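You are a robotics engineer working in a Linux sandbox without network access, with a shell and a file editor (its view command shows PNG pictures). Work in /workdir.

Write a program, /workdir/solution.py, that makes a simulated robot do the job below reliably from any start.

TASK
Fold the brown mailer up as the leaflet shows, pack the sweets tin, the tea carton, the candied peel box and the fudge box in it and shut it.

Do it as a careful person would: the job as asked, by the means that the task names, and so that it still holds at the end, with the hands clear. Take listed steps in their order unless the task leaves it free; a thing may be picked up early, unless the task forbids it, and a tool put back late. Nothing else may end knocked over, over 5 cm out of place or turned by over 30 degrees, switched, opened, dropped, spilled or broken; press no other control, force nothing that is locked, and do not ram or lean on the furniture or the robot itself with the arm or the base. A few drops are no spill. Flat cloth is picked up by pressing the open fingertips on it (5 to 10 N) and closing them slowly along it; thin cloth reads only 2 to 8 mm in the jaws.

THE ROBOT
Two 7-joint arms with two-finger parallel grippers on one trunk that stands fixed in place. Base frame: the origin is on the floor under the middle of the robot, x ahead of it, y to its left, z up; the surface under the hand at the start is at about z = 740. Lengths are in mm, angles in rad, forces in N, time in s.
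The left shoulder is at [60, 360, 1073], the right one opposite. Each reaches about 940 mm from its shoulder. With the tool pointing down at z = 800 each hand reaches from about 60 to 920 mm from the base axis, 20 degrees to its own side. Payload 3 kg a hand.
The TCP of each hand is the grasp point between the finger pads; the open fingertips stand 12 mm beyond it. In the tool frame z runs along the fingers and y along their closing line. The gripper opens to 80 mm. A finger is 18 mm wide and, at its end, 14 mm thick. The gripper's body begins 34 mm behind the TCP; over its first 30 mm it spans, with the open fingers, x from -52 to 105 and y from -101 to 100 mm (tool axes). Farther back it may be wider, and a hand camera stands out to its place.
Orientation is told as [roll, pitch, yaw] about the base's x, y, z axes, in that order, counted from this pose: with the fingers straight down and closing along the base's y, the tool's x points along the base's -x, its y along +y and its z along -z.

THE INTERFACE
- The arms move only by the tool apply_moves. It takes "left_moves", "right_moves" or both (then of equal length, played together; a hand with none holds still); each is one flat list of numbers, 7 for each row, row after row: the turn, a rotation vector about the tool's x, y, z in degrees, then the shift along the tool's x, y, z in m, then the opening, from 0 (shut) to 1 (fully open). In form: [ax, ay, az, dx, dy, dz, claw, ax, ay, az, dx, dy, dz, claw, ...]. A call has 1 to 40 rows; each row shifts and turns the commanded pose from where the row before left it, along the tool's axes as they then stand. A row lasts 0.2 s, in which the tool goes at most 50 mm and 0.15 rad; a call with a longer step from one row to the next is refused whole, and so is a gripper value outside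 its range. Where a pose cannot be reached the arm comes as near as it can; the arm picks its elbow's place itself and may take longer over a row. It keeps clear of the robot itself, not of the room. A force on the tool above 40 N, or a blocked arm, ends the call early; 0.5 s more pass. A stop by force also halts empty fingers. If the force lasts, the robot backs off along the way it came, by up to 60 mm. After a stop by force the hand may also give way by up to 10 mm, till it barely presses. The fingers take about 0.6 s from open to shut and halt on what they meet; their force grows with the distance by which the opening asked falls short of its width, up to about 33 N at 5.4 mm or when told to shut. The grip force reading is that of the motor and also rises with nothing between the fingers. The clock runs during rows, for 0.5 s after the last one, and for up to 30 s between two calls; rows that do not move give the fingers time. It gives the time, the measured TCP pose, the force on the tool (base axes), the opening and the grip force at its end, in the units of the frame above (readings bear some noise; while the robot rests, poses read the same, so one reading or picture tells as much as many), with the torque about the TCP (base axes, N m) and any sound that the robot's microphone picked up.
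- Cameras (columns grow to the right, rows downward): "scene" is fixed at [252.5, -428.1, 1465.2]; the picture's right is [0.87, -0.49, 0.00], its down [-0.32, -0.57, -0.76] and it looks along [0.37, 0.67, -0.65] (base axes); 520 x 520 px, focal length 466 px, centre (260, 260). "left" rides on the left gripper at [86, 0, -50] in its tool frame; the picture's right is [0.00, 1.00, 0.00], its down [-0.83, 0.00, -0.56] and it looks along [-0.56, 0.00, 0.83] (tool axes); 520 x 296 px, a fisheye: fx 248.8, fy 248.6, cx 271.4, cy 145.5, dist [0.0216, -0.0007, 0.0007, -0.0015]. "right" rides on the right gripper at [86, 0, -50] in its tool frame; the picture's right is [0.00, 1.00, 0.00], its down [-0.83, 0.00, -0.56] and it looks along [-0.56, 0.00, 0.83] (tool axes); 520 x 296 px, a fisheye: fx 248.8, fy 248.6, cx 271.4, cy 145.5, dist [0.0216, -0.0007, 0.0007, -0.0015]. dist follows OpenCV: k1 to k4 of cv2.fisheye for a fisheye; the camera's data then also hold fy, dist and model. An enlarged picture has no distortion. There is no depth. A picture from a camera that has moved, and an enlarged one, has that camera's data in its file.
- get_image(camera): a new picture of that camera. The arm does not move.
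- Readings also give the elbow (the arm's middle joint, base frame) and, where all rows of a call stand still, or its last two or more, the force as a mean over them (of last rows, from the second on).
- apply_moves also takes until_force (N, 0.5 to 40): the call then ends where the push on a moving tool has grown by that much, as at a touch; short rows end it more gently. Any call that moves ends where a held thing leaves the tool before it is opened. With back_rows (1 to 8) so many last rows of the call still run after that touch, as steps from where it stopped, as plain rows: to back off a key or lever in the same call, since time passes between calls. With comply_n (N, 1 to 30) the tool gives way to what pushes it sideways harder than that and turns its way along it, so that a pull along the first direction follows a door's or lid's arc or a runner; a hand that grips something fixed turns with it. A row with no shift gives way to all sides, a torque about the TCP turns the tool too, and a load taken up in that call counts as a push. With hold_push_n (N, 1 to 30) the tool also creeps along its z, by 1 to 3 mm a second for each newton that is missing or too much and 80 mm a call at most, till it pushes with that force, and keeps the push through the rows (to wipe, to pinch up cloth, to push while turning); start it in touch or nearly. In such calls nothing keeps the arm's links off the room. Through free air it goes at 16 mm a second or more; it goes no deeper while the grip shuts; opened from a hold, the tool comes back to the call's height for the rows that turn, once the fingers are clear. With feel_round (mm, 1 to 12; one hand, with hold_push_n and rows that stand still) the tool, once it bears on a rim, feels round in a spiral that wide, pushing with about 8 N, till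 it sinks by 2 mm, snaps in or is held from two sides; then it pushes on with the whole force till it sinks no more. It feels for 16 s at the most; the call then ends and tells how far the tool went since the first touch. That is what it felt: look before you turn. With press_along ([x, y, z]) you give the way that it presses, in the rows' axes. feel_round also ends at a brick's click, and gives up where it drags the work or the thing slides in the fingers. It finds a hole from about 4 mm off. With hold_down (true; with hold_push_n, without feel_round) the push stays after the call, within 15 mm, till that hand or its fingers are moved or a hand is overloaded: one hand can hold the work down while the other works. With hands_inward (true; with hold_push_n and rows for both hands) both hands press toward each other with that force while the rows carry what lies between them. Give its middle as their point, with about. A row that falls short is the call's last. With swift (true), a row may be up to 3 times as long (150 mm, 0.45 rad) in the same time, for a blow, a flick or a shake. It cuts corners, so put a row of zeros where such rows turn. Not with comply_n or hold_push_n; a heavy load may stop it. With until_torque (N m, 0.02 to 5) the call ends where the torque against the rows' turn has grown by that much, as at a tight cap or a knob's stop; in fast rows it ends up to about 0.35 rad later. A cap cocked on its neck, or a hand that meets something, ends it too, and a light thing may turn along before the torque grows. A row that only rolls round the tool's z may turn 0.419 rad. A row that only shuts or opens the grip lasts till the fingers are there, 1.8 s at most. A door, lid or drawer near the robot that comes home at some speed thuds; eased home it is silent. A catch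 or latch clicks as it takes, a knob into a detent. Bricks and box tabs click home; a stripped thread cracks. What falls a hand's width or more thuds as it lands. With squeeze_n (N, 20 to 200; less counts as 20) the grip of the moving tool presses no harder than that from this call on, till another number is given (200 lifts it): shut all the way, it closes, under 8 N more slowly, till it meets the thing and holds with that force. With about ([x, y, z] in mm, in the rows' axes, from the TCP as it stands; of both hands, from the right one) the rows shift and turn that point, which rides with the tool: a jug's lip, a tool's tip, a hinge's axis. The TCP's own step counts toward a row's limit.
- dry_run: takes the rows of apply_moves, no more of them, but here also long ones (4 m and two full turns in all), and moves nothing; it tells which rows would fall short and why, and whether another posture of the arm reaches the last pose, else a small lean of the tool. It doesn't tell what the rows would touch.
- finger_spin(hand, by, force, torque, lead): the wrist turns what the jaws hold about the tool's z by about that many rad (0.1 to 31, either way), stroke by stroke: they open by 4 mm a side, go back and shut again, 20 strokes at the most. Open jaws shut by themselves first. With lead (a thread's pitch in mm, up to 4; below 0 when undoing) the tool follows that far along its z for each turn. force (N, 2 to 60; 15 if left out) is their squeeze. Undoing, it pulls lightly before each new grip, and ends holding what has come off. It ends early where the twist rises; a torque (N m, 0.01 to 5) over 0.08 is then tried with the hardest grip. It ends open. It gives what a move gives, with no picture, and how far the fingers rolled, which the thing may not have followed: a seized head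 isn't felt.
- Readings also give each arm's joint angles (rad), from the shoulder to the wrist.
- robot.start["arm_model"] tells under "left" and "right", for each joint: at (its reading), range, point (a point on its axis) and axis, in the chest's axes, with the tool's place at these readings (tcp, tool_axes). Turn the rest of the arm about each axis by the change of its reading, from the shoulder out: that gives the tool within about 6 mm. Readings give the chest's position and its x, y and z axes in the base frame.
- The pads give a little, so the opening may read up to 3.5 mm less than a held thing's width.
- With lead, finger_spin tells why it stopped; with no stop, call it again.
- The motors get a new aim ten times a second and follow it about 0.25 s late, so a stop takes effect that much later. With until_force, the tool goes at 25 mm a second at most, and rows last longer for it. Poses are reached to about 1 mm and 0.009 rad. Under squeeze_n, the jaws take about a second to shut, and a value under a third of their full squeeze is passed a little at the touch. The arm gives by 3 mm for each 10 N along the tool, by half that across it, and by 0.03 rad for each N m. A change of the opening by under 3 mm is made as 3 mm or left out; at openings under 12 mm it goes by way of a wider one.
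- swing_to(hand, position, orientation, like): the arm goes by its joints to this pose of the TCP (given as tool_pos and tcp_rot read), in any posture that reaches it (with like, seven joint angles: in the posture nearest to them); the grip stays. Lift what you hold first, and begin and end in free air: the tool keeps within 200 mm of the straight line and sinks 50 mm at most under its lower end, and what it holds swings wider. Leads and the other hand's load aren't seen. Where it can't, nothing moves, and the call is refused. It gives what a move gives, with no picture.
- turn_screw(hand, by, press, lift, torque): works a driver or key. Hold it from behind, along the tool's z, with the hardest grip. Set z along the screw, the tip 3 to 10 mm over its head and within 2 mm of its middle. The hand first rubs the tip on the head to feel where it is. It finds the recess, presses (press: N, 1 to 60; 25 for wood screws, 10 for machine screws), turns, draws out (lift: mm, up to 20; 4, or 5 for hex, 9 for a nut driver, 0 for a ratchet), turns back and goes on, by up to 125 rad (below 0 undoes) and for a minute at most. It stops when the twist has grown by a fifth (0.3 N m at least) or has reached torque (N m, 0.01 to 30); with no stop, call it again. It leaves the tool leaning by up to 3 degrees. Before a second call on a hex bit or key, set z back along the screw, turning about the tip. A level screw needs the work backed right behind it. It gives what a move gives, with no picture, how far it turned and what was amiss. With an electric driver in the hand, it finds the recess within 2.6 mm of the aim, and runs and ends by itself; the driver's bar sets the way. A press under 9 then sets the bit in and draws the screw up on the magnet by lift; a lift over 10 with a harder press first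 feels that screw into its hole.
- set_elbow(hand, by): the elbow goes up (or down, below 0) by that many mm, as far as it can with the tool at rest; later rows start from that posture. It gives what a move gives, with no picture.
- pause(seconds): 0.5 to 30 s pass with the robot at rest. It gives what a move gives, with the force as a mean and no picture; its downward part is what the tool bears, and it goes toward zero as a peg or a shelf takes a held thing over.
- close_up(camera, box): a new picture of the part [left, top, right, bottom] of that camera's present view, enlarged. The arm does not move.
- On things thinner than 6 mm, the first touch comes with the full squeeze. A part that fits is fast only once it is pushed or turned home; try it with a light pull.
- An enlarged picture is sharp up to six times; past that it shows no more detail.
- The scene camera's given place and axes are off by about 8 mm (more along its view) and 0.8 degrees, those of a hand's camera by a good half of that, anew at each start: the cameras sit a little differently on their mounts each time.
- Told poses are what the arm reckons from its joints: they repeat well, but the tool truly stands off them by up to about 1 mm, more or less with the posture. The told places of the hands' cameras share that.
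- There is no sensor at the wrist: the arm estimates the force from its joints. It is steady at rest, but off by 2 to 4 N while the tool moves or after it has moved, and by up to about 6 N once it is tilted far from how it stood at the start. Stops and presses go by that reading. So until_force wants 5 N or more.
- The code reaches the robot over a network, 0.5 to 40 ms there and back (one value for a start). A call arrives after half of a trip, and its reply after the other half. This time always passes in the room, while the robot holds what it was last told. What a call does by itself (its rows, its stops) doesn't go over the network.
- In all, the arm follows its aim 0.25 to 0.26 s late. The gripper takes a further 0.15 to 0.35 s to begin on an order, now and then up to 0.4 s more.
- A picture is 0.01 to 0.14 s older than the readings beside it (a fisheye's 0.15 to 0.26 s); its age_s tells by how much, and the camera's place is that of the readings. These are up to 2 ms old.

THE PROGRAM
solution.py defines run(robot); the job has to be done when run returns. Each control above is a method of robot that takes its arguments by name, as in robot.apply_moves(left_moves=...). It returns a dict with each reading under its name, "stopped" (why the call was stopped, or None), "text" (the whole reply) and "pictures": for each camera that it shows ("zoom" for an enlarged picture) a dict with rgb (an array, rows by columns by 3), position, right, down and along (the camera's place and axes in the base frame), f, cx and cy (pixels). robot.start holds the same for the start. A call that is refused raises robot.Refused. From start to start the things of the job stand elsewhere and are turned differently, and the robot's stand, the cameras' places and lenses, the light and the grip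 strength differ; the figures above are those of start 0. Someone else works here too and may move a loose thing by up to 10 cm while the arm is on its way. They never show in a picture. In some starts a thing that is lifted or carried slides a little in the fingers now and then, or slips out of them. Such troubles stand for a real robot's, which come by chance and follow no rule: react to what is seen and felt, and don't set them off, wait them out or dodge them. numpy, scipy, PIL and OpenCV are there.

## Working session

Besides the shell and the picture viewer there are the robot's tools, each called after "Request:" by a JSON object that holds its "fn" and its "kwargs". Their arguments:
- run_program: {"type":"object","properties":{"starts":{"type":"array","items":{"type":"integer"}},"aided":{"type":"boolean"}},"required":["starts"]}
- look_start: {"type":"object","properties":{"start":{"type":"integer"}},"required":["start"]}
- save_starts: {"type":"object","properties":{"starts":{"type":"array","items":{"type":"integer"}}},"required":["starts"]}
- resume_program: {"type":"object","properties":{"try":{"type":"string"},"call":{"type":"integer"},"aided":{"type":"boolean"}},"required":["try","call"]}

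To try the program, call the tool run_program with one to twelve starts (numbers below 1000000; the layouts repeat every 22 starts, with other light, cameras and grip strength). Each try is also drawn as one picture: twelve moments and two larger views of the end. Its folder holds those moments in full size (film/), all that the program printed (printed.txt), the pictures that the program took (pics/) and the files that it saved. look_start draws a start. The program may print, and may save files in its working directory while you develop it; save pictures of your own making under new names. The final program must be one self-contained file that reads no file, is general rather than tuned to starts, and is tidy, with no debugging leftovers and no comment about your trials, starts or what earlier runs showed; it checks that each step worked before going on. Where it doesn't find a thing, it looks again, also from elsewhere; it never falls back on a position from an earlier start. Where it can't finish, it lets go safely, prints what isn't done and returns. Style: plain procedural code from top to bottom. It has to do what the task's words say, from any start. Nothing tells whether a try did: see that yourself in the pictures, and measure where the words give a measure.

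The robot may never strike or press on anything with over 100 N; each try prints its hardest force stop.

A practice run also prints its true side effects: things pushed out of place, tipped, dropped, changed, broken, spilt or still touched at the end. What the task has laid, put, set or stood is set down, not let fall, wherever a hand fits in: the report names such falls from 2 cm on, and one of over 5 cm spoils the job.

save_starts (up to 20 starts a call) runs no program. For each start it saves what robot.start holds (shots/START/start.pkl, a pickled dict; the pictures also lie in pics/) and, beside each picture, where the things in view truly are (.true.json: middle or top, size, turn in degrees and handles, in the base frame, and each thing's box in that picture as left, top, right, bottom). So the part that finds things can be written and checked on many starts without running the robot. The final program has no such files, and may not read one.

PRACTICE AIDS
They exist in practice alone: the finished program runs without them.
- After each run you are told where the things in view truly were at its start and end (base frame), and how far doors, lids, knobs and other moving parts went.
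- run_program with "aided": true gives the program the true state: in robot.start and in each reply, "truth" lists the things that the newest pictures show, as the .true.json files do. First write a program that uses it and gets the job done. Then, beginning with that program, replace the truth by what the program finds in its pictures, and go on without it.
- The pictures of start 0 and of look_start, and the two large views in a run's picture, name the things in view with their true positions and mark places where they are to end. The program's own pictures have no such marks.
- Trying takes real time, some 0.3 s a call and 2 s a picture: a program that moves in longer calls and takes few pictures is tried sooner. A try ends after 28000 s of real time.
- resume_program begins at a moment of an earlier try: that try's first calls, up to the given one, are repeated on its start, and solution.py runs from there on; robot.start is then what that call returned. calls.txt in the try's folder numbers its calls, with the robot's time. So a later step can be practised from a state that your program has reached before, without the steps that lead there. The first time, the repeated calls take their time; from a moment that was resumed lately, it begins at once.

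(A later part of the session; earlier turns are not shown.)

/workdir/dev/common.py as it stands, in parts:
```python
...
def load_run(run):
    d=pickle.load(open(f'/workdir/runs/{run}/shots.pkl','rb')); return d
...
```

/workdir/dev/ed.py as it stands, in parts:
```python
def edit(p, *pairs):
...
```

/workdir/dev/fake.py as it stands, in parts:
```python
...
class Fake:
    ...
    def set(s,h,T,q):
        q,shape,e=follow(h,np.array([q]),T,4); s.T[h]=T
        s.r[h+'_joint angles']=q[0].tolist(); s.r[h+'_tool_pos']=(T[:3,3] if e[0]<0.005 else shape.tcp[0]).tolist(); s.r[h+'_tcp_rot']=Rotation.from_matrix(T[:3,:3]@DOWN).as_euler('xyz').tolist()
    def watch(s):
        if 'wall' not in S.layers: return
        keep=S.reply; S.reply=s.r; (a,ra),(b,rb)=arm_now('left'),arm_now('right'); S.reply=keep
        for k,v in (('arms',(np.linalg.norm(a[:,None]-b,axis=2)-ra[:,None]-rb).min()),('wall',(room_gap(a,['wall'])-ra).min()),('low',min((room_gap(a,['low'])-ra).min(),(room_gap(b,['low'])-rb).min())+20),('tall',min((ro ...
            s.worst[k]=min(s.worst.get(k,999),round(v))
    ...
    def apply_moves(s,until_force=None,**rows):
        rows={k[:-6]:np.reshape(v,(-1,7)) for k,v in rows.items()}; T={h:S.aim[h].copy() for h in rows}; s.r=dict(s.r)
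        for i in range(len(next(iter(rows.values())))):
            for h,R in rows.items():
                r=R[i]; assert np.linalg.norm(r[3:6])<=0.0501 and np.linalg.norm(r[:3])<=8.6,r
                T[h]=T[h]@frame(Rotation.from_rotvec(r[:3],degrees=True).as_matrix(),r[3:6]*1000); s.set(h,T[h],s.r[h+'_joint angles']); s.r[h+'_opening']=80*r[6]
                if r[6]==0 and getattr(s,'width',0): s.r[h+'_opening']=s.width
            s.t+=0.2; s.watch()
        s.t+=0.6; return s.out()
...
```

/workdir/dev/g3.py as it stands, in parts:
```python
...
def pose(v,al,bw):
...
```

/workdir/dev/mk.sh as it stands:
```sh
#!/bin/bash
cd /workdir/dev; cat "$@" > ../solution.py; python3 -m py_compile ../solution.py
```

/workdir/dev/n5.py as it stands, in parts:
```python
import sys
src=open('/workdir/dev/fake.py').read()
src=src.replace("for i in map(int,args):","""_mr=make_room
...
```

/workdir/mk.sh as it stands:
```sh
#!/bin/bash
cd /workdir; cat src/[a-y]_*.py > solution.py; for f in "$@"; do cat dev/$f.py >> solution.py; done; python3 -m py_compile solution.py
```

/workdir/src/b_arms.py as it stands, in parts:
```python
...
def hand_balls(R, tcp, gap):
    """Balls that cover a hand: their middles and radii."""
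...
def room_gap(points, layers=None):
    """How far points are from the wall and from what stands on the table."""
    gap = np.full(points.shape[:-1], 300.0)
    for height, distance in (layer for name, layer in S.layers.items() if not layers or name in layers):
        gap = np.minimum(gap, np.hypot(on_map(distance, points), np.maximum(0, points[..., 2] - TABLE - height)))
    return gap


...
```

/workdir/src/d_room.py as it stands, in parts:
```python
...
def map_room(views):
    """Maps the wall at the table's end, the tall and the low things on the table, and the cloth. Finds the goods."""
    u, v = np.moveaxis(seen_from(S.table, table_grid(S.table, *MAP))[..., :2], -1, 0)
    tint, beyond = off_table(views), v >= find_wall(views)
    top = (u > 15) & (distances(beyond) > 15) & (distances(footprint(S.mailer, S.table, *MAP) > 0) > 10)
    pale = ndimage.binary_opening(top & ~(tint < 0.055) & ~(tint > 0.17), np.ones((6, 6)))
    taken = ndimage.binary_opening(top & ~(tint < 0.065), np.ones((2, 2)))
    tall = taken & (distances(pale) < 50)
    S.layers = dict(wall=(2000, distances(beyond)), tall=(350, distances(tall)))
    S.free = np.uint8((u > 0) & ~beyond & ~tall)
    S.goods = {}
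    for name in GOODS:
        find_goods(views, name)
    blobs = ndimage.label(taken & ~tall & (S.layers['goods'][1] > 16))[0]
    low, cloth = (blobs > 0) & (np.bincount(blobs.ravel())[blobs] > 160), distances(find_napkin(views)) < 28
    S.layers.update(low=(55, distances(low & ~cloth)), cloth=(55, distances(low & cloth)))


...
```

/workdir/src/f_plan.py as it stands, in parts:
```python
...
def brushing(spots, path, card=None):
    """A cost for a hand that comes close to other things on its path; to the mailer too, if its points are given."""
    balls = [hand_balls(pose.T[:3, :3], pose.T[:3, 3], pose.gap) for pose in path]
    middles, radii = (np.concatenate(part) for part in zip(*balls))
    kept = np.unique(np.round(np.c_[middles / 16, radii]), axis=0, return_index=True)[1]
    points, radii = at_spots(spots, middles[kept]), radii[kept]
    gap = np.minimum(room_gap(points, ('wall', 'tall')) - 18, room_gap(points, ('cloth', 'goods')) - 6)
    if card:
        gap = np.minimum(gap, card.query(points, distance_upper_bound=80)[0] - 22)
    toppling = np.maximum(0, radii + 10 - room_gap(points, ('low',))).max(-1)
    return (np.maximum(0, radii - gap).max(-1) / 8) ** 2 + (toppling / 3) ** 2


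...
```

```bash
cd /workdir && python3 - <<'E'
import sys,re; sys.path.insert(0,'dev')
from ed import edit
edit('src/f_plan.py',("""    balls = [hand_balls(pose.T[:3, :3], pose.T[:3, 3], pose.gap) for pose in path]
    middles, radii = (np.concatenate(part) for part in zip(*balls))
    kept = np.unique(np.round(np.c_[middles / 16, radii]), axis=0, return_index=True)[1]
""","""    lowest_first = sorted(path, key=lambda pose: pose.T[2, 3])
    balls = [hand_balls(T[:3, :3], np.maximum(T[:3, 3], (-np.inf, -np.inf, 14)), gap) for T, gap in lowest_first]
    middles, radii = (np.concatenate(part) for part in zip(*balls))
    kept = np.unique(np.round(np.c_[middles / 14, radii]), axis=0, return_index=True)[1]
"""),("radii + 10 - room_gap","radii + 8 - room_gap"))
edit('src/d_room.py',("low=(55,","low=(52,"))
edit('dev/fake.py',("s.set(h,T[h],s.r[h+'_joint angles']);","s.set(h,T[h],s.r[h+'_joint angles']); s.sunk=max(0,754-min(t[2,3] for t in s.T.values()));"),("(room_gap(b,['low'])-rb).min())+20)","(room_gap(b,['low'])-rb).min())+20+getattr(s,'sunk',0))"))
E
export OMP_NUM_THREADS=1; (python3 dev/fake.py 21 2 13 16 1 3 4 5 6 8 9 > /tmp/f1.txt 2>&1 &) ; python3 dev/fake.py 0 7 12 19 20 10 11 14 15 17 18 > /tmp/f2.txt 2>&1; cat /tmp/f1.txt /tmp/f2.txt
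```

```text
START 21 0:[432, 130, -66][396, 143, -78]low=11; 1:; 2:[436, 143, -118]; 3:; 4:; 5:; 6:; 7: put tea l put swe l put fud l put can l; 8:; 9:[496, 83, -86]; 10:; 11:; calls 352 clock 648 cpu 39
START 2 0:[510, 140, -90]arms=-3 low=10; 1:; 2:low=5; 3:low=5; 4:; 5:; 6:; 7: put swe l put tea l put fud l put can lwall=0; 8:[510, 0, -90]; 9:; 10:; 11:; calls 324 clock 599 cpu 30
START 13[442, 171, -153] 0:[382, 163, -131][312, 188, -90]; 1:arms=8; 2:low=5; 3:[492, 148, -106]; 4:; 5:; 6:; 7: put can l put fud l put swe l draw tea l [554, 459] put tea l; 8:[492, 108, -82]; 9:; 10:; 11:; calls 377 clock 691 cpu 44
START 16[590, -348, -165][590, -348, -165] 0:[523, -268, -134]; 1:[523, -308, -62]; 2:[543, -268, -118]; 3:low=8; 4:[583, -268, -102]; 5:; 6:; 7: put can r draw tea r [749, -20] put tea r draw fud r [743, -429] put fud r draw swe r [681, -37] put swe ltall=5; 8:[583, -288, -86]; 9:[503, -328, -78]tall=9; 10:[603, -228, -110]; 11:; calls 456 clock 837 cpu 78
START 1 0:[408, 104, -90]; 1:; 2:; 3:low=5; 4:; 5:; 6:; 7: put swe l put can l draw tea l [427, 394] put tea l draw fud l [678, 414] put fud l; 8:[508, 4, -90]; 9:; 10:; 11:; calls 342 clock 633 cpu 41
START 3 0:[398, 263, -78]low=10; 1:; 2:[438, 263, -118]; 3:; 4:; 5:; 6:; 7: put fud l put tea l put can l put swe lWhile packing the sweets tin: the left hand fell short by 8 mm.
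 draw swe l [398, 554] put swe lwall=8;START 0 0:[407, 96, -90]; 1:; 2:; 3:[507, 116, -114]low=8; 4:; 5:; 6:; 7: put fud l put tea l put can l put swe l; 8:; 9:; 10:; 11:; calls 324 clock 599 cpu 34
START 7 0:[587, 89, -29][510, 128, -90]arms=-4; 1:; 2:low=5; 3:wall=4 low=5; 4:; 5:; 6:; 7: put swe l put fud l put can l draw tea l [757, 396] put tea lwall=8; 8:[510, 8, -90]; 9:; 10:; 11:; calls 353 clock 659 cpu 39
START 12 0:[486, -298, -134]; 1:[546, -298, -62]; 2:[506, -278, -126]; 3:low=4; 4:[586, -338, -78]; 5:[586, -238, -62]; 6:; 7: draw can r [702, -470] put can r draw swe r [781, -224] put swe r draw tea l [726, -34] put tea r draw fud r [707, -11] put fud ltall=5; 8:[566, -278, -78]; 9:[506, -318, -94]; 10:[506, -278, -126]; 11:; calls 445 clock 811 cpu 127
START 19[513, 139, -127][513, 139, -127] 0:[453, 129, -103]While raising the front wall: the right hand has no clear way to its next place.
low=9; 1:; 2:low=8; 3:[553, 149, -111]low=7; 4:; 5:; 6:; 7: put swe l put can l put tea l put fud l; 8:; 9:; 10:; 11:; calls 344 clock 630 cpu 38
START 20 0:[510, 116, -90]arms=-4; 1:; 2:low=5; 3:low=5; 4:; 5:; 6:; 7: put swe l put can l draw tea l [694, 365] put tea l draw fud l [725, 401] put fud lwall=8; 8:[510, -4, -90]; 9:; 10:; 11:; calls 342 clock 632 cpu 37
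Traceback (most recent call last):
  File "/workdir/dev/fake.py", line 47, in <module>
    run_=os.path.basename(sorted(glob.glob(f'/workdir/runs/114_start{i}')+glob.glob(f'/workdir/runs/116_start{i}')+glob.glob(f'/workdir/runs/07[2-9]_start{i}')+glob.glob(f'/workdir/runs/09[0-9]_start{i}')+glob.glob(f'/workdir/runs/085_start{i}'))[0]); d=load_run(run_)
                          ~~~~~~~~~~~~~~~~~~~~~~~~~~~~~~~~~~~~~~~~~~~~~~~~~~~~~~~~~~~~~~~~~~~~~~~~~~~~~~~~~~~~~~~~~~~~~~~~~~~~~~~~~~~~~~~~~~~~~~~~~~~~~~~~~~~~~~~~~~~~~~~~~~~~~~~~~~~~~~~~~~~~~~~~~~~~~~~~~~~~~~~~~~~~~~~~~~~~~~~~~~~~~~~~~~~~~~~~~~~~^^^
IndexError: list index out of range
```

```bash
cd /workdir && python3 - <<'E'
import re
s=open('dev/fake.py').read()
a=s.index("    run_=os.path.basename"); b=s.index("; d=load_run(run_)")
s=s[:a]+"    run_=[r for r in sorted(os.listdir('/workdir/runs')) if int(r.split('start')[1])%22==i and int(r[:3])>=100 and os.path.exists(f'/workdir/runs/{r}/shots.pkl') and '] survey' in open(f'/workdir/runs/{r}/printed.txt').read()]; run_=run_[-1] if run_ else os.path.basename(sorted(glob.glob(f'/workdir/runs/07[2-9]_start{i}')+glob.glob(f'/workdir/runs/09[0-9]_start{i}')+glob.glob(f'/workdir/runs/085_start{i}'))[0])"+s[b:]
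open('dev/fake.py','w').write(s)
E
export OMP_NUM_THREADS=1; (python3 dev/fake.py 10 11 14 15 17 18 > /tmp/f2.txt 2>&1 &); ./mk.sh tail0; cat dev/r2.py
```

```text
import sys; a=sys.argv[1:]; sys.argv=sys.argv[:1]
exec(open('/workdir/dev/p8.py').read().split('if args:')[0])
import glob
np.set_printoptions(precision=0,suppress=True,linewidth=200)
for run in a:
    d=load_run(run); reset(d['start']); C=list(calls(run))
    for i,(n,name,r) in enumerate(C):
        if name=='pause' and n<130 and r['clock']-C[i-1][2]['clock']>4 and min(r['left_opening'],r['right_opening'])<2:
            for n,name,r in C[i-5:i]:
                S.reply=r; S.gap={h:r[h+'_opening'] for h in HANDS}
                (A,ra),(B,rb)=arm_now('left'),arm_now('right'); dd=np.linalg.norm(A[:,None]-B,axis=2)-ra[:,None]-rb
                print(run[4:],n,'L',array(r['left_tool_pos'])-(0,0,740),array(r['left_force']),'R',array(r['right_tool_pos'])-(0,0,740),array(r['right_force']),round(dd.min()),tuple(map(int,np.unravel_index(dd.argmin(),dd.shape))))
            break
```

Request:
{"fn": "run_program", "kwargs": {"starts": [21,46], "aided": true}}

```text
start 21: the program ran to its end; ended at 795 s after 464 calls; force stops 0; side effects: none; picture: runs/117_start21/film.png
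truly, at the start (base frame, mm): brown mailer middle [469.0, 118.0, 741.0], turned -55.0 degrees; sweets tin middle [497.0, 505.0, 750.0], turned 80.0 degrees; brown mailer inside top [473.0, 120.0, 743.0], turned -55.0 degrees; tea carton middle [447.0, 372.0, 750.0], turned 81.0 degrees; candied peel box middle [736.0, 391.0, 749.0], turned 64.0 degrees; fudge box middle [651.0, 468.0, 750.0], turned -80.0 degrees; brown mailer front wall middle [396.0, 66.0, 741.0], turned to 0.0 degrees (shut 90.0, open 0.0); brown mailer right front ear middle [463.0, -28.0, 741.0], turned to -0.0 degrees (shut 90.0, open 0.0); brown mailer left front ear middle [330.0, 162.0, 741.0], turned to -0.0 degrees (shut 90.0, open 0.0); brown mailer right outer wall middle [541.0, 16.0, 741.0], turned to -0.0 degrees (shut 90.0, open 0.0); brown mailer left outer wall middle [397.0, 220.0, 741.0], turned to -0.0 degrees (shut 90.0, open 0.0); brown mailer right wall top middle [561.0, -13.0, 741.0], turned to 0.0 degrees (shut 90.0, open 0.0); brown mailer back wall middle [543.0, 170.0, 741.0], turned to -0.0 degrees (shut 90.0, open 0.0); brown mailer left wall top middle [377.0, 249.0, 741.0], turned to 0.0 degrees (shut 90.0, open 0.0); brown mailer right inner wall middle [581.0, -41.0, 741.0], turned to 0.0 degrees (shut 90.0, open 0.0); brown mailer right back ear middle [609.0, 74.0, 741.0], turned to 0.0 degrees (shut 90.0, open 0.0)
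truly, at the end (base frame, mm): brown mailer middle [517.0, 120.0, 741.0], turned -107.0 degrees; brown mailer left wall top middle [544.0, 207.0, 805.0], turned to 79.7 degrees (shut 90.0, open 0.0); brown mailer right wall top middle [491.0, 34.0, 805.0], turned to 80.2 degrees (shut 90.0, open 0.0); holder side middle [421.0, -185.0, 766.0], turned -90.0 degrees; holder side middle [375.0, -185.0, 766.0], turned -90.0 degrees; holder side middle [467.0, -185.0, 766.0], turned -90.0 degrees; brown mailer left outer wall middle [545.0, 210.0, 773.0], turned to 89.6 degrees (shut 90.0, open 0.0); brown mailer right outer wall middle [490.0, 31.0, 773.0], turned to 89.6 degrees (shut 90.0, open 0.0); brown mailer left inner wall middle [543.0, 203.0, 775.0], turned to 99.6 degrees (shut 90.0, open 0.0); brown mailer right lid wing middle [494.0, 43.0, 779.0], turned to 92.9 degrees (shut 90.0, open 0.0); brown mailer right inner wall middle [492.0, 38.0, 775.0], turned to 99.1 degrees (shut 90.0, open 0.0); brown mailer lid middle [518.0, 120.0, 803.0], turned to 90.6 degrees (shut 90.0, open 0.0); brown mailer front wall middle [460.0, 138.0, 773.0], turned to 89.2 degrees (shut 90.0, open 0.0); brown mailer back wall middle [573.0, 103.0, 773.0], turned to 91.2 degrees (shut 90.0, open 0.0); napkin middle [672.0, -158.0, 757.0], its own corners [[685.0, -176.0, 740.0], [713.0, -253.0, 768.0], [567.0, -258.0, 741.0], [589.0, -81.0, 741.0]], 32% lying open; leaflet middle [914.0, 221.0, 873.0], turned -96.0 degrees
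truly, parts that move: brown mailer front wall turns from 90 (shut) to 0 (open) degrees: 0 at the start, 0 to 149.1 on the way, 89.2 at the end; brown mailer right front ear turns from 90 (shut) to 0 (open) degrees: -0 at the start, -36.7 to 140.2 on the way, 89.5 at the end; brown mailer left front ear turns from 90 (shut) to 0 (open) degrees: -0 at the start, -36.7 to 144.3 on the way, 89.5 at the end; brown mailer right outer wall turns from 90 (shut) to 0 (open) degrees: -0 at the start, -0.8 to 90.4 on the way, 89.6 at the end; brown mailer left outer wall turns from 90 (shut) to 0 (open) degrees: -0 at the start, -0 to 90.4 on the way, 89.6 at the end; brown mailer right wall top turns from 90 (shut) to 0 (open) degrees: 0 at the start, -0.4 to 98.2 on the way, 80.2 at the end; brown mailer back wall turns from 90 (shut) to 0 (open) degrees: -0 at the start, -0 to 138.6 on the way, 91.2 at the end; brown mailer left wall top turns from 90 (shut) to 0 (open) degrees: 0 at the start, -0.4 to 97.9 on the way, 79.7 at the end
[11] survey (469.5,118.3,-54.9)   | off 0.0,0.6,0.1 {'swe': (498, 507, 81), 'tea': (448, 372, 81), 'can': (737, 392, 63), 'fud': (652, 468, 104)}
--0@11 [33] q0.79 [433. 131. -66.]   | off 0.6,0.4,0.4
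[54] q0.68 [397. 144. -77.]   | off 0.0,0.2,0.5
[79] q0.71 84    | off -0.7,0.7,0.1
--1@79 [101] q0.71 18    | off -0.1,-1.5,0.2 tilt 18
--2@101 [118] q0.76 [ 441.  166. -117.]   | off -0.2,-3.6,0.4 tilt 18
[141] q0.76 76    | off 0.2,0.1,0.5
--3@141 [159] q0.72 [ 499.  126. -107.]   | off 1.0,-0.4,-0.4
[185] q0.65 77 74    | off 0.2,-0.1,0.3 lfe!83
--4@185 [212] q0.69 74 83    | off -0.1,-0.9,0.6 lfe!83
--5@212 [249] q0.64 90  c2  | off 0.2,-0.6,-0.1
--6@249 [280] q0.63 90  c2  | off -0.6,0.5,0.0
--7@280 While packing the tea carton: it does not lie as it did.
[369] q0.58 [ 500.  126. -107.] c2  | off -0.6,-0.1,-0.0
--8@369 [394] q0.66 102    | off -0.1,0.8,0.2
--9@394 [419] q0.63 91    | off -0.9,0.3,0.1 lw!96
--10@419 [437] q0.63 44    | off -0.6,-0.4,-0.5 lw!96
--11@437    STOP 449 apply_moves stopped in row 21 (left hand): the held thing left the tool; the commanded pose is now the
[464] q0.64 87 88    | off -1.4,-0.3,0.2 lw!96
The mailer is folded, packed and shut.
real 1252 cpu 84 clock 795.0

start 46: the program ran to its end; ended at 749 s after 452 calls; force stops 0; side effects: none; picture: runs/117_start46/film.png
truly, at the start (base frame, mm): brown mailer middle [563.0, 153.0, 741.0], turned -95.0 degrees; sweets tin middle [544.0, 437.0, 750.0], turned -1.0 degrees; brown mailer inside top [567.0, 153.0, 743.0], turned -95.0 degrees; tea carton middle [644.0, 496.0, 750.0], turned 43.0 degrees; candied peel box middle [753.0, 469.0, 749.0], turned 83.0 degrees; fudge box middle [745.0, 365.0, 750.0], turned 179.0 degrees; brown mailer right front ear middle [464.0, 46.0, 741.0], turned to -0.0 degrees (shut 90.0, open 0.0); brown mailer front wall middle [474.0, 161.0, 741.0], turned to 0.0 degrees (shut 90.0, open 0.0); brown mailer right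 outer wall middle [552.0, 29.0, 741.0], turned to -0.0 degrees (shut 90.0, open 0.0); brown mailer right wall top middle [549.0, -6.0, 741.0], turned to 0.0 degrees (shut 90.0, open 0.0); brown mailer right inner wall middle [546.0, -40.0, 741.0], turned to 0.0 degrees (shut 90.0, open 0.0); holder side middle [475.0, -185.0, 766.0], turned -90.0 degrees; holder side middle [521.0, -185.0, 766.0], turned -90.0 degrees; brown mailer right back ear middle [642.0, 30.0, 741.0], turned to 0.0 degrees (shut 90.0, open 0.0); holder side middle [567.0, -185.0, 766.0], turned -90.0 degrees; brown mailer left front ear middle [485.0, 277.0, 741.0], turned to -0.0 degrees (shut 90.0, open 0.0)
truly, at the end (base frame, mm): brown mailer right wall top middle [498.0, 51.0, 805.0], turned to 80.7 degrees (shut 90.0, open 0.0); brown mailer left wall top middle [568.0, 217.0, 805.0], turned to 79.0 degrees (shut 90.0, open 0.0); brown mailer right outer wall middle [496.0, 48.0, 773.0], turned to 89.6 degrees (shut 90.0, open 0.0); brown mailer right inner wall middle [499.0, 54.0, 775.0], turned to 98.6 degrees (shut 90.0, open 0.0); brown mailer left front ear middle [537.0, 230.0, 772.0], turned to 89.5 degrees (shut 90.0, open 0.0); holder side middle [475.0, -185.0, 766.0], turned -90.0 degrees; brown mailer left outer wall middle [569.0, 220.0, 773.0], turned to 89.7 degrees (shut 90.0, open 0.0); brown mailer left lid wing middle [564.0, 208.0, 780.0], turned to 93.7 degrees (shut 90.0, open 0.0); brown mailer left inner wall middle [566.0, 213.0, 775.0], turned to 100.3 degrees (shut 90.0, open 0.0); holder side middle [521.0, -185.0, 766.0], turned -90.0 degrees; brown mailer lid middle [533.0, 134.0, 803.0], turned to 90.4 degrees (shut 90.0, open 0.0); holder side middle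 [567.0, -185.0, 766.0], turned -90.0 degrees; brown mailer front wall middle [478.0, 157.0, 773.0], turned to 89.2 degrees (shut 90.0, open 0.0); brown mailer back wall middle [586.0, 111.0, 773.0], turned to 91.2 degrees (shut 90.0, open 0.0); napkin middle [772.0, -158.0, 757.0], its own corners [[785.0, -177.0, 740.0], [813.0, -254.0, 768.0], [667.0, -258.0, 741.0], [689.0, -81.0, 741.0]], 32% lying open
truly, parts that move: brown mailer right front ear turns from 90 (shut) to 0 (open) degrees: -0 at the start, -31.2 to 143.5 on the way, 89.5 at the end; brown mailer front wall turns from 90 (shut) to 0 (open) degrees: 0 at the start, 0 to 147.8 on the way, 89.2 at the end; brown mailer right outer wall turns from 90 (shut) to 0 (open) degrees: -0 at the start, -0.6 to 90.4 on the way, 89.6 at the end; brown mailer right wall top turns from 90 (shut) to 0 (open) degrees: 0 at the start, -0.4 to 98 on the way, 80.7 at the end; brown mailer right inner wall turns from 90 (shut) to 0 (open) degrees: 0 at the start, -0.1 to 106.1 on the way, 98.6 at the end; brown mailer right back ear turns from 90 (shut) to 0 (open) degrees: 0 at the start, -6 to 129.7 on the way, 89.5 at the end; brown mailer left front ear turns from 90 (shut) to 0 (open) degrees: -0 at the start, -31.2 to 142.1 on the way, 89.5 at the end; brown mailer left outer wall turns from 90 (shut) to 0 (open) degrees: -0 at the start, -0 to 90.4 on the way, 89.7 at the end
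[11] survey (563.0,154.6,-95.2)   | off -1.6,-0.2,-0.2 {'swe': (544, 438, -1), 'tea': (644, 496, 42), 'can': (754, 469, 82), 'fud': (744, 364, 0)}
--0@11 [32] q0.83 [507. 153. -90.]   | off -0.8,-0.7,-0.0
[59] q0.80 85    | off -0.9,-0.5,-0.4
--1@59 [81] q0.78 19    | off -0.6,-3.7,-0.4 tilt 18
--2@81 [104] q0.82 78    | off -1.1,-0.4,-0.5
--3@104 [122] q0.75 [ 528.  135. -113.]   | off -0.1,-1.4,-0.5
[149] q0.77 77 71    | off -0.2,-1.4,0.1 lfe!82
[170] q0.76 76 84    | off 0.0,-1.3,0.1
--4@170 [196] q0.73 74 80    | off -0.8,-0.9,-0.3
--5@196 [232] q0.68 90  c2  | off -1.1,-1.1,-0.2
--6@232 [263] q0.73 90  c2  | off -0.8,-0.6,-0.1
--7@263 [344] q0.65 [ 529.  135. -112.] c2  | off -1.5,-0.3,-0.2
--8@344 [369] q0.67 98    | off -1.5,-0.4,-0.0
--9@369 [394] q0.69 95    | off -1.0,-0.2,0.3
--10@394 [412] q0.68 50    | off -1.4,-0.5,-0.2
--11@412 [438] q0.64 83 102    | off -1.0,-1.4,-0.0
[452] q0.63 83 103    | off -1.0,-1.4,0.0
The mailer is folded, packed and shut.
real 1225 cpu 81 clock 748.9
```

```bash
cd /workdir && cat /tmp/f1.txt /tmp/f2.txt | tail -80; ./mk.sh; wc solution.py; awk 'length>120' solution.py | head; python3 -m pyflakes solution.py 2>&1 | head; tail -30 solution.py
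```

```text
START 21 0:[432, 130, -66][396, 143, -78]low=11; 1:; 2:[436, 143, -118]; 3:; 4:; 5:; 6:; 7: put tea l put swe l put fud l put can l; 8:; 9:[496, 83, -86]; 10:; 11:; calls 352 clock 648 cpu 39
START 2 0:[510, 140, -90]arms=-3 low=10; 1:; 2:low=5; 3:low=5; 4:; 5:; 6:; 7: put swe l put tea l put fud l put can lwall=0; 8:[510, 0, -90]; 9:; 10:; 11:; calls 324 clock 599 cpu 30
START 13[442, 171, -153] 0:[382, 163, -131][312, 188, -90]; 1:arms=8; 2:low=5; 3:[492, 148, -106]; 4:; 5:; 6:; 7: put can l put fud l put swe l draw tea l [554, 459] put tea l; 8:[492, 108, -82]; 9:; 10:; 11:; calls 377 clock 691 cpu 44
START 16[590, -348, -165][590, -348, -165] 0:[523, -268, -134]; 1:[523, -308, -62]; 2:[543, -268, -118]; 3:low=8; 4:[583, -268, -102]; 5:; 6:; 7: put can r draw tea r [749, -20] put tea r draw fud r [743, -429] put fud r draw swe r [681, -37] put swe ltall=5; 8:[583, -288, -86]; 9:[503, -328, -78]tall=9; 10:[603, -228, -110]; 11:; calls 456 clock 837 cpu 78
START 1 0:[408, 104, -90]; 1:; 2:; 3:low=5; 4:; 5:; 6:; 7: put swe l put can l draw tea l [427, 394] put tea l draw fud l [678, 414] put fud l; 8:[508, 4, -90]; 9:; 10:; 11:; calls 342 clock 633 cpu 41
START 3 0:[398, 263, -78]low=10; 1:; 2:[438, 263, -118]; 3:; 4:; 5:; 6:; 7: put fud l put tea l put can l put swe lWhile packing the sweets tin: the left hand fell short by 8 mm.
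 draw swe l [398, 554] put swe lwall=8; 8:; 9:[478, 123, -86]; 10:; 11:; calls 362 clock 665 cpu 46
START 4 0:While raising the front wall: the right hand has no clear way to its next place.
; 1:; 2:low=4; 3:low=4; 4:; 5:; 6:; 7: put can l put swe l put fud l draw tea l [658, 442] put tea l; 8:[512, 58, -86]; 9:; 10:; 11:; calls 304 clock 564 cpu 29
Traceback (most recent call last):
  File "/workdir/dev/fake.py", line 47, in <module>
    run_=[r for r in sorted(os.listdir('/workdir/runs')) if int(r.split('start')[1])%22==i and int(r[:3])>=100 and os.path.exists(f'/workdir/runs/{r}/shots.pkl') and '] survey' in open(f'/workdir/runs/{r}/printed.txt').read()]; run_=run_[-1] if run_ else os.path.basename(sorted(glob.glob(f'/workdir/runs/07[2-9]_start{i}')+glob.glob(f'/workdir/runs/09[0-9]_start{i}')+glob.glob(f'/workdir/runs/085_start{i}'))[0]); d=load_run(run_)
                          ^^^^^^^^^^^^^^^^^^^^^^^^^^^^^^^^^^^^^^^^^^^^^^^^^^^^^^^^^^^^^^^^^^^^^^^^^^^^^^^^^^^^^^^^^^^^^^^^^^^^^^^^^^^^^^^^^^^^^^^^^^^^^^^^^^^^^^^^^^^^^^^^^^^^^^^^^^^^^^^^^^^^^^^^^^^^^^^^^^^^^^^^^^^^^^^^^^^^^^^^^^^^^^^^^^^^^^^^^^^^^^^
IndexError: list index out of range
START 10[485, 69, -112][485, 69, -112] 0:[409, 76, -91]; 1:; 2:; 3:[469, 96, -115]low=8; 4:[489, 116, -83]; 5:; 6:; 7: put swe l put can l draw tea l [593, 387] put tea l draw fud l [470, 366] put fud ltall=-20; 8:[509, -4, -91]; 9:; 10:; 11:; calls 406 clock 744 cpu 55
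START 11 0:[357, 128, -90]; 1:; 2:low=5; 3:[537, 128, -114]low=11; 4:; 5:; 6:; 7: put fud l put tea l put swe l put can l; 8:[477, 8, -90]; 9:; 10:; 11:low=10; calls 339 clock 626 cpu 38
START 14 0:[407, 132, -89]; 1:; 2:[427, 172, -73]; 3:[467, 152, -113]low=9; 4:; 5:; 6:; 7: put can l put swe l put tea l put fud l; 8:; 9:; 10:; 11:; calls 335 clock 615 cpu 38
START 15 0:[360, 128, -90]; 1:; 2:low=5; 3:[520, 128, -98]; 4:; 5:; 6:; 7: put fud l put tea l put swe l draw can l [586, 403] put can lwall=5; 8:[500, 8, -90]; 9:; 10:; 11:; calls 349 clock 647 cpu 36
START 17 0:[407, 132, -89]; 1:; 2:low=5; 3:[467, 132, -113]low=7; 4:; 5:; 6:; 7: put can l put tea l put swe l draw fud l [615, 453] put fud lwall=1 tall=2; 8:[487, 92, -89]; 9:; 10:; 11:; calls 347 clock 637 cpu 39
START 18 0:[410, 72, -89]arms=4; 1:; 2:; 3:[470, 92, -113]low=7; 4:[470, 92, -97]; 5:; 6:; 7: put tea l put can l put fud l draw swe l [463, 393] put swe l; 8:[490, 32, -89]; 9:; 10:; 11:; calls 361 clock 661 cpu 45
  2119  13618 101888 solution.py
python3.13: No module named pyflakes
        inspect(outcomes(step), step.creases)
        if latched and all(S.mailer[crease] >= least - 2 * attempt for crease, (least, _, _) in step.creases.items()):
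            return
    raise Trouble(f'{step.name} did not work')


def begin(robot):
    S.robot, S.reply, S.clicks, S.objected, S.cast, S.layers = robot, robot.start, 0, False, {}, {}
    S.mounts = {camera: np.zeros(6) for camera in CAMERAS}
    S.aim = {hand: measured(hand) for hand in HANDS}
    S.gap = {hand: S.reply[f'{hand}_opening'] for hand in HANDS}
    S.working, S.holding, S.napkin, S.piles = 'left', None, None, {1: 3, -1: 3}
    S.packed, S.mishaps, S.doubts = [], [], []
    load_arms(robot.start)


def run(robot):
    begin(robot)
    left = [step.name for step in STEPS]
    try:
        uncover(survey())
        for number in range(len(STEPS)):
            fold(number)
            del left[0]
        print('The mailer is folded, packed and shut.')
        left = ['putting the napkin back']
        put_napkin_back()
    except (Trouble, robot.Refused) as trouble:
        back_off()
        print(f'Stopped, as {trouble}. Not done: {", ".join(left)}.')
```

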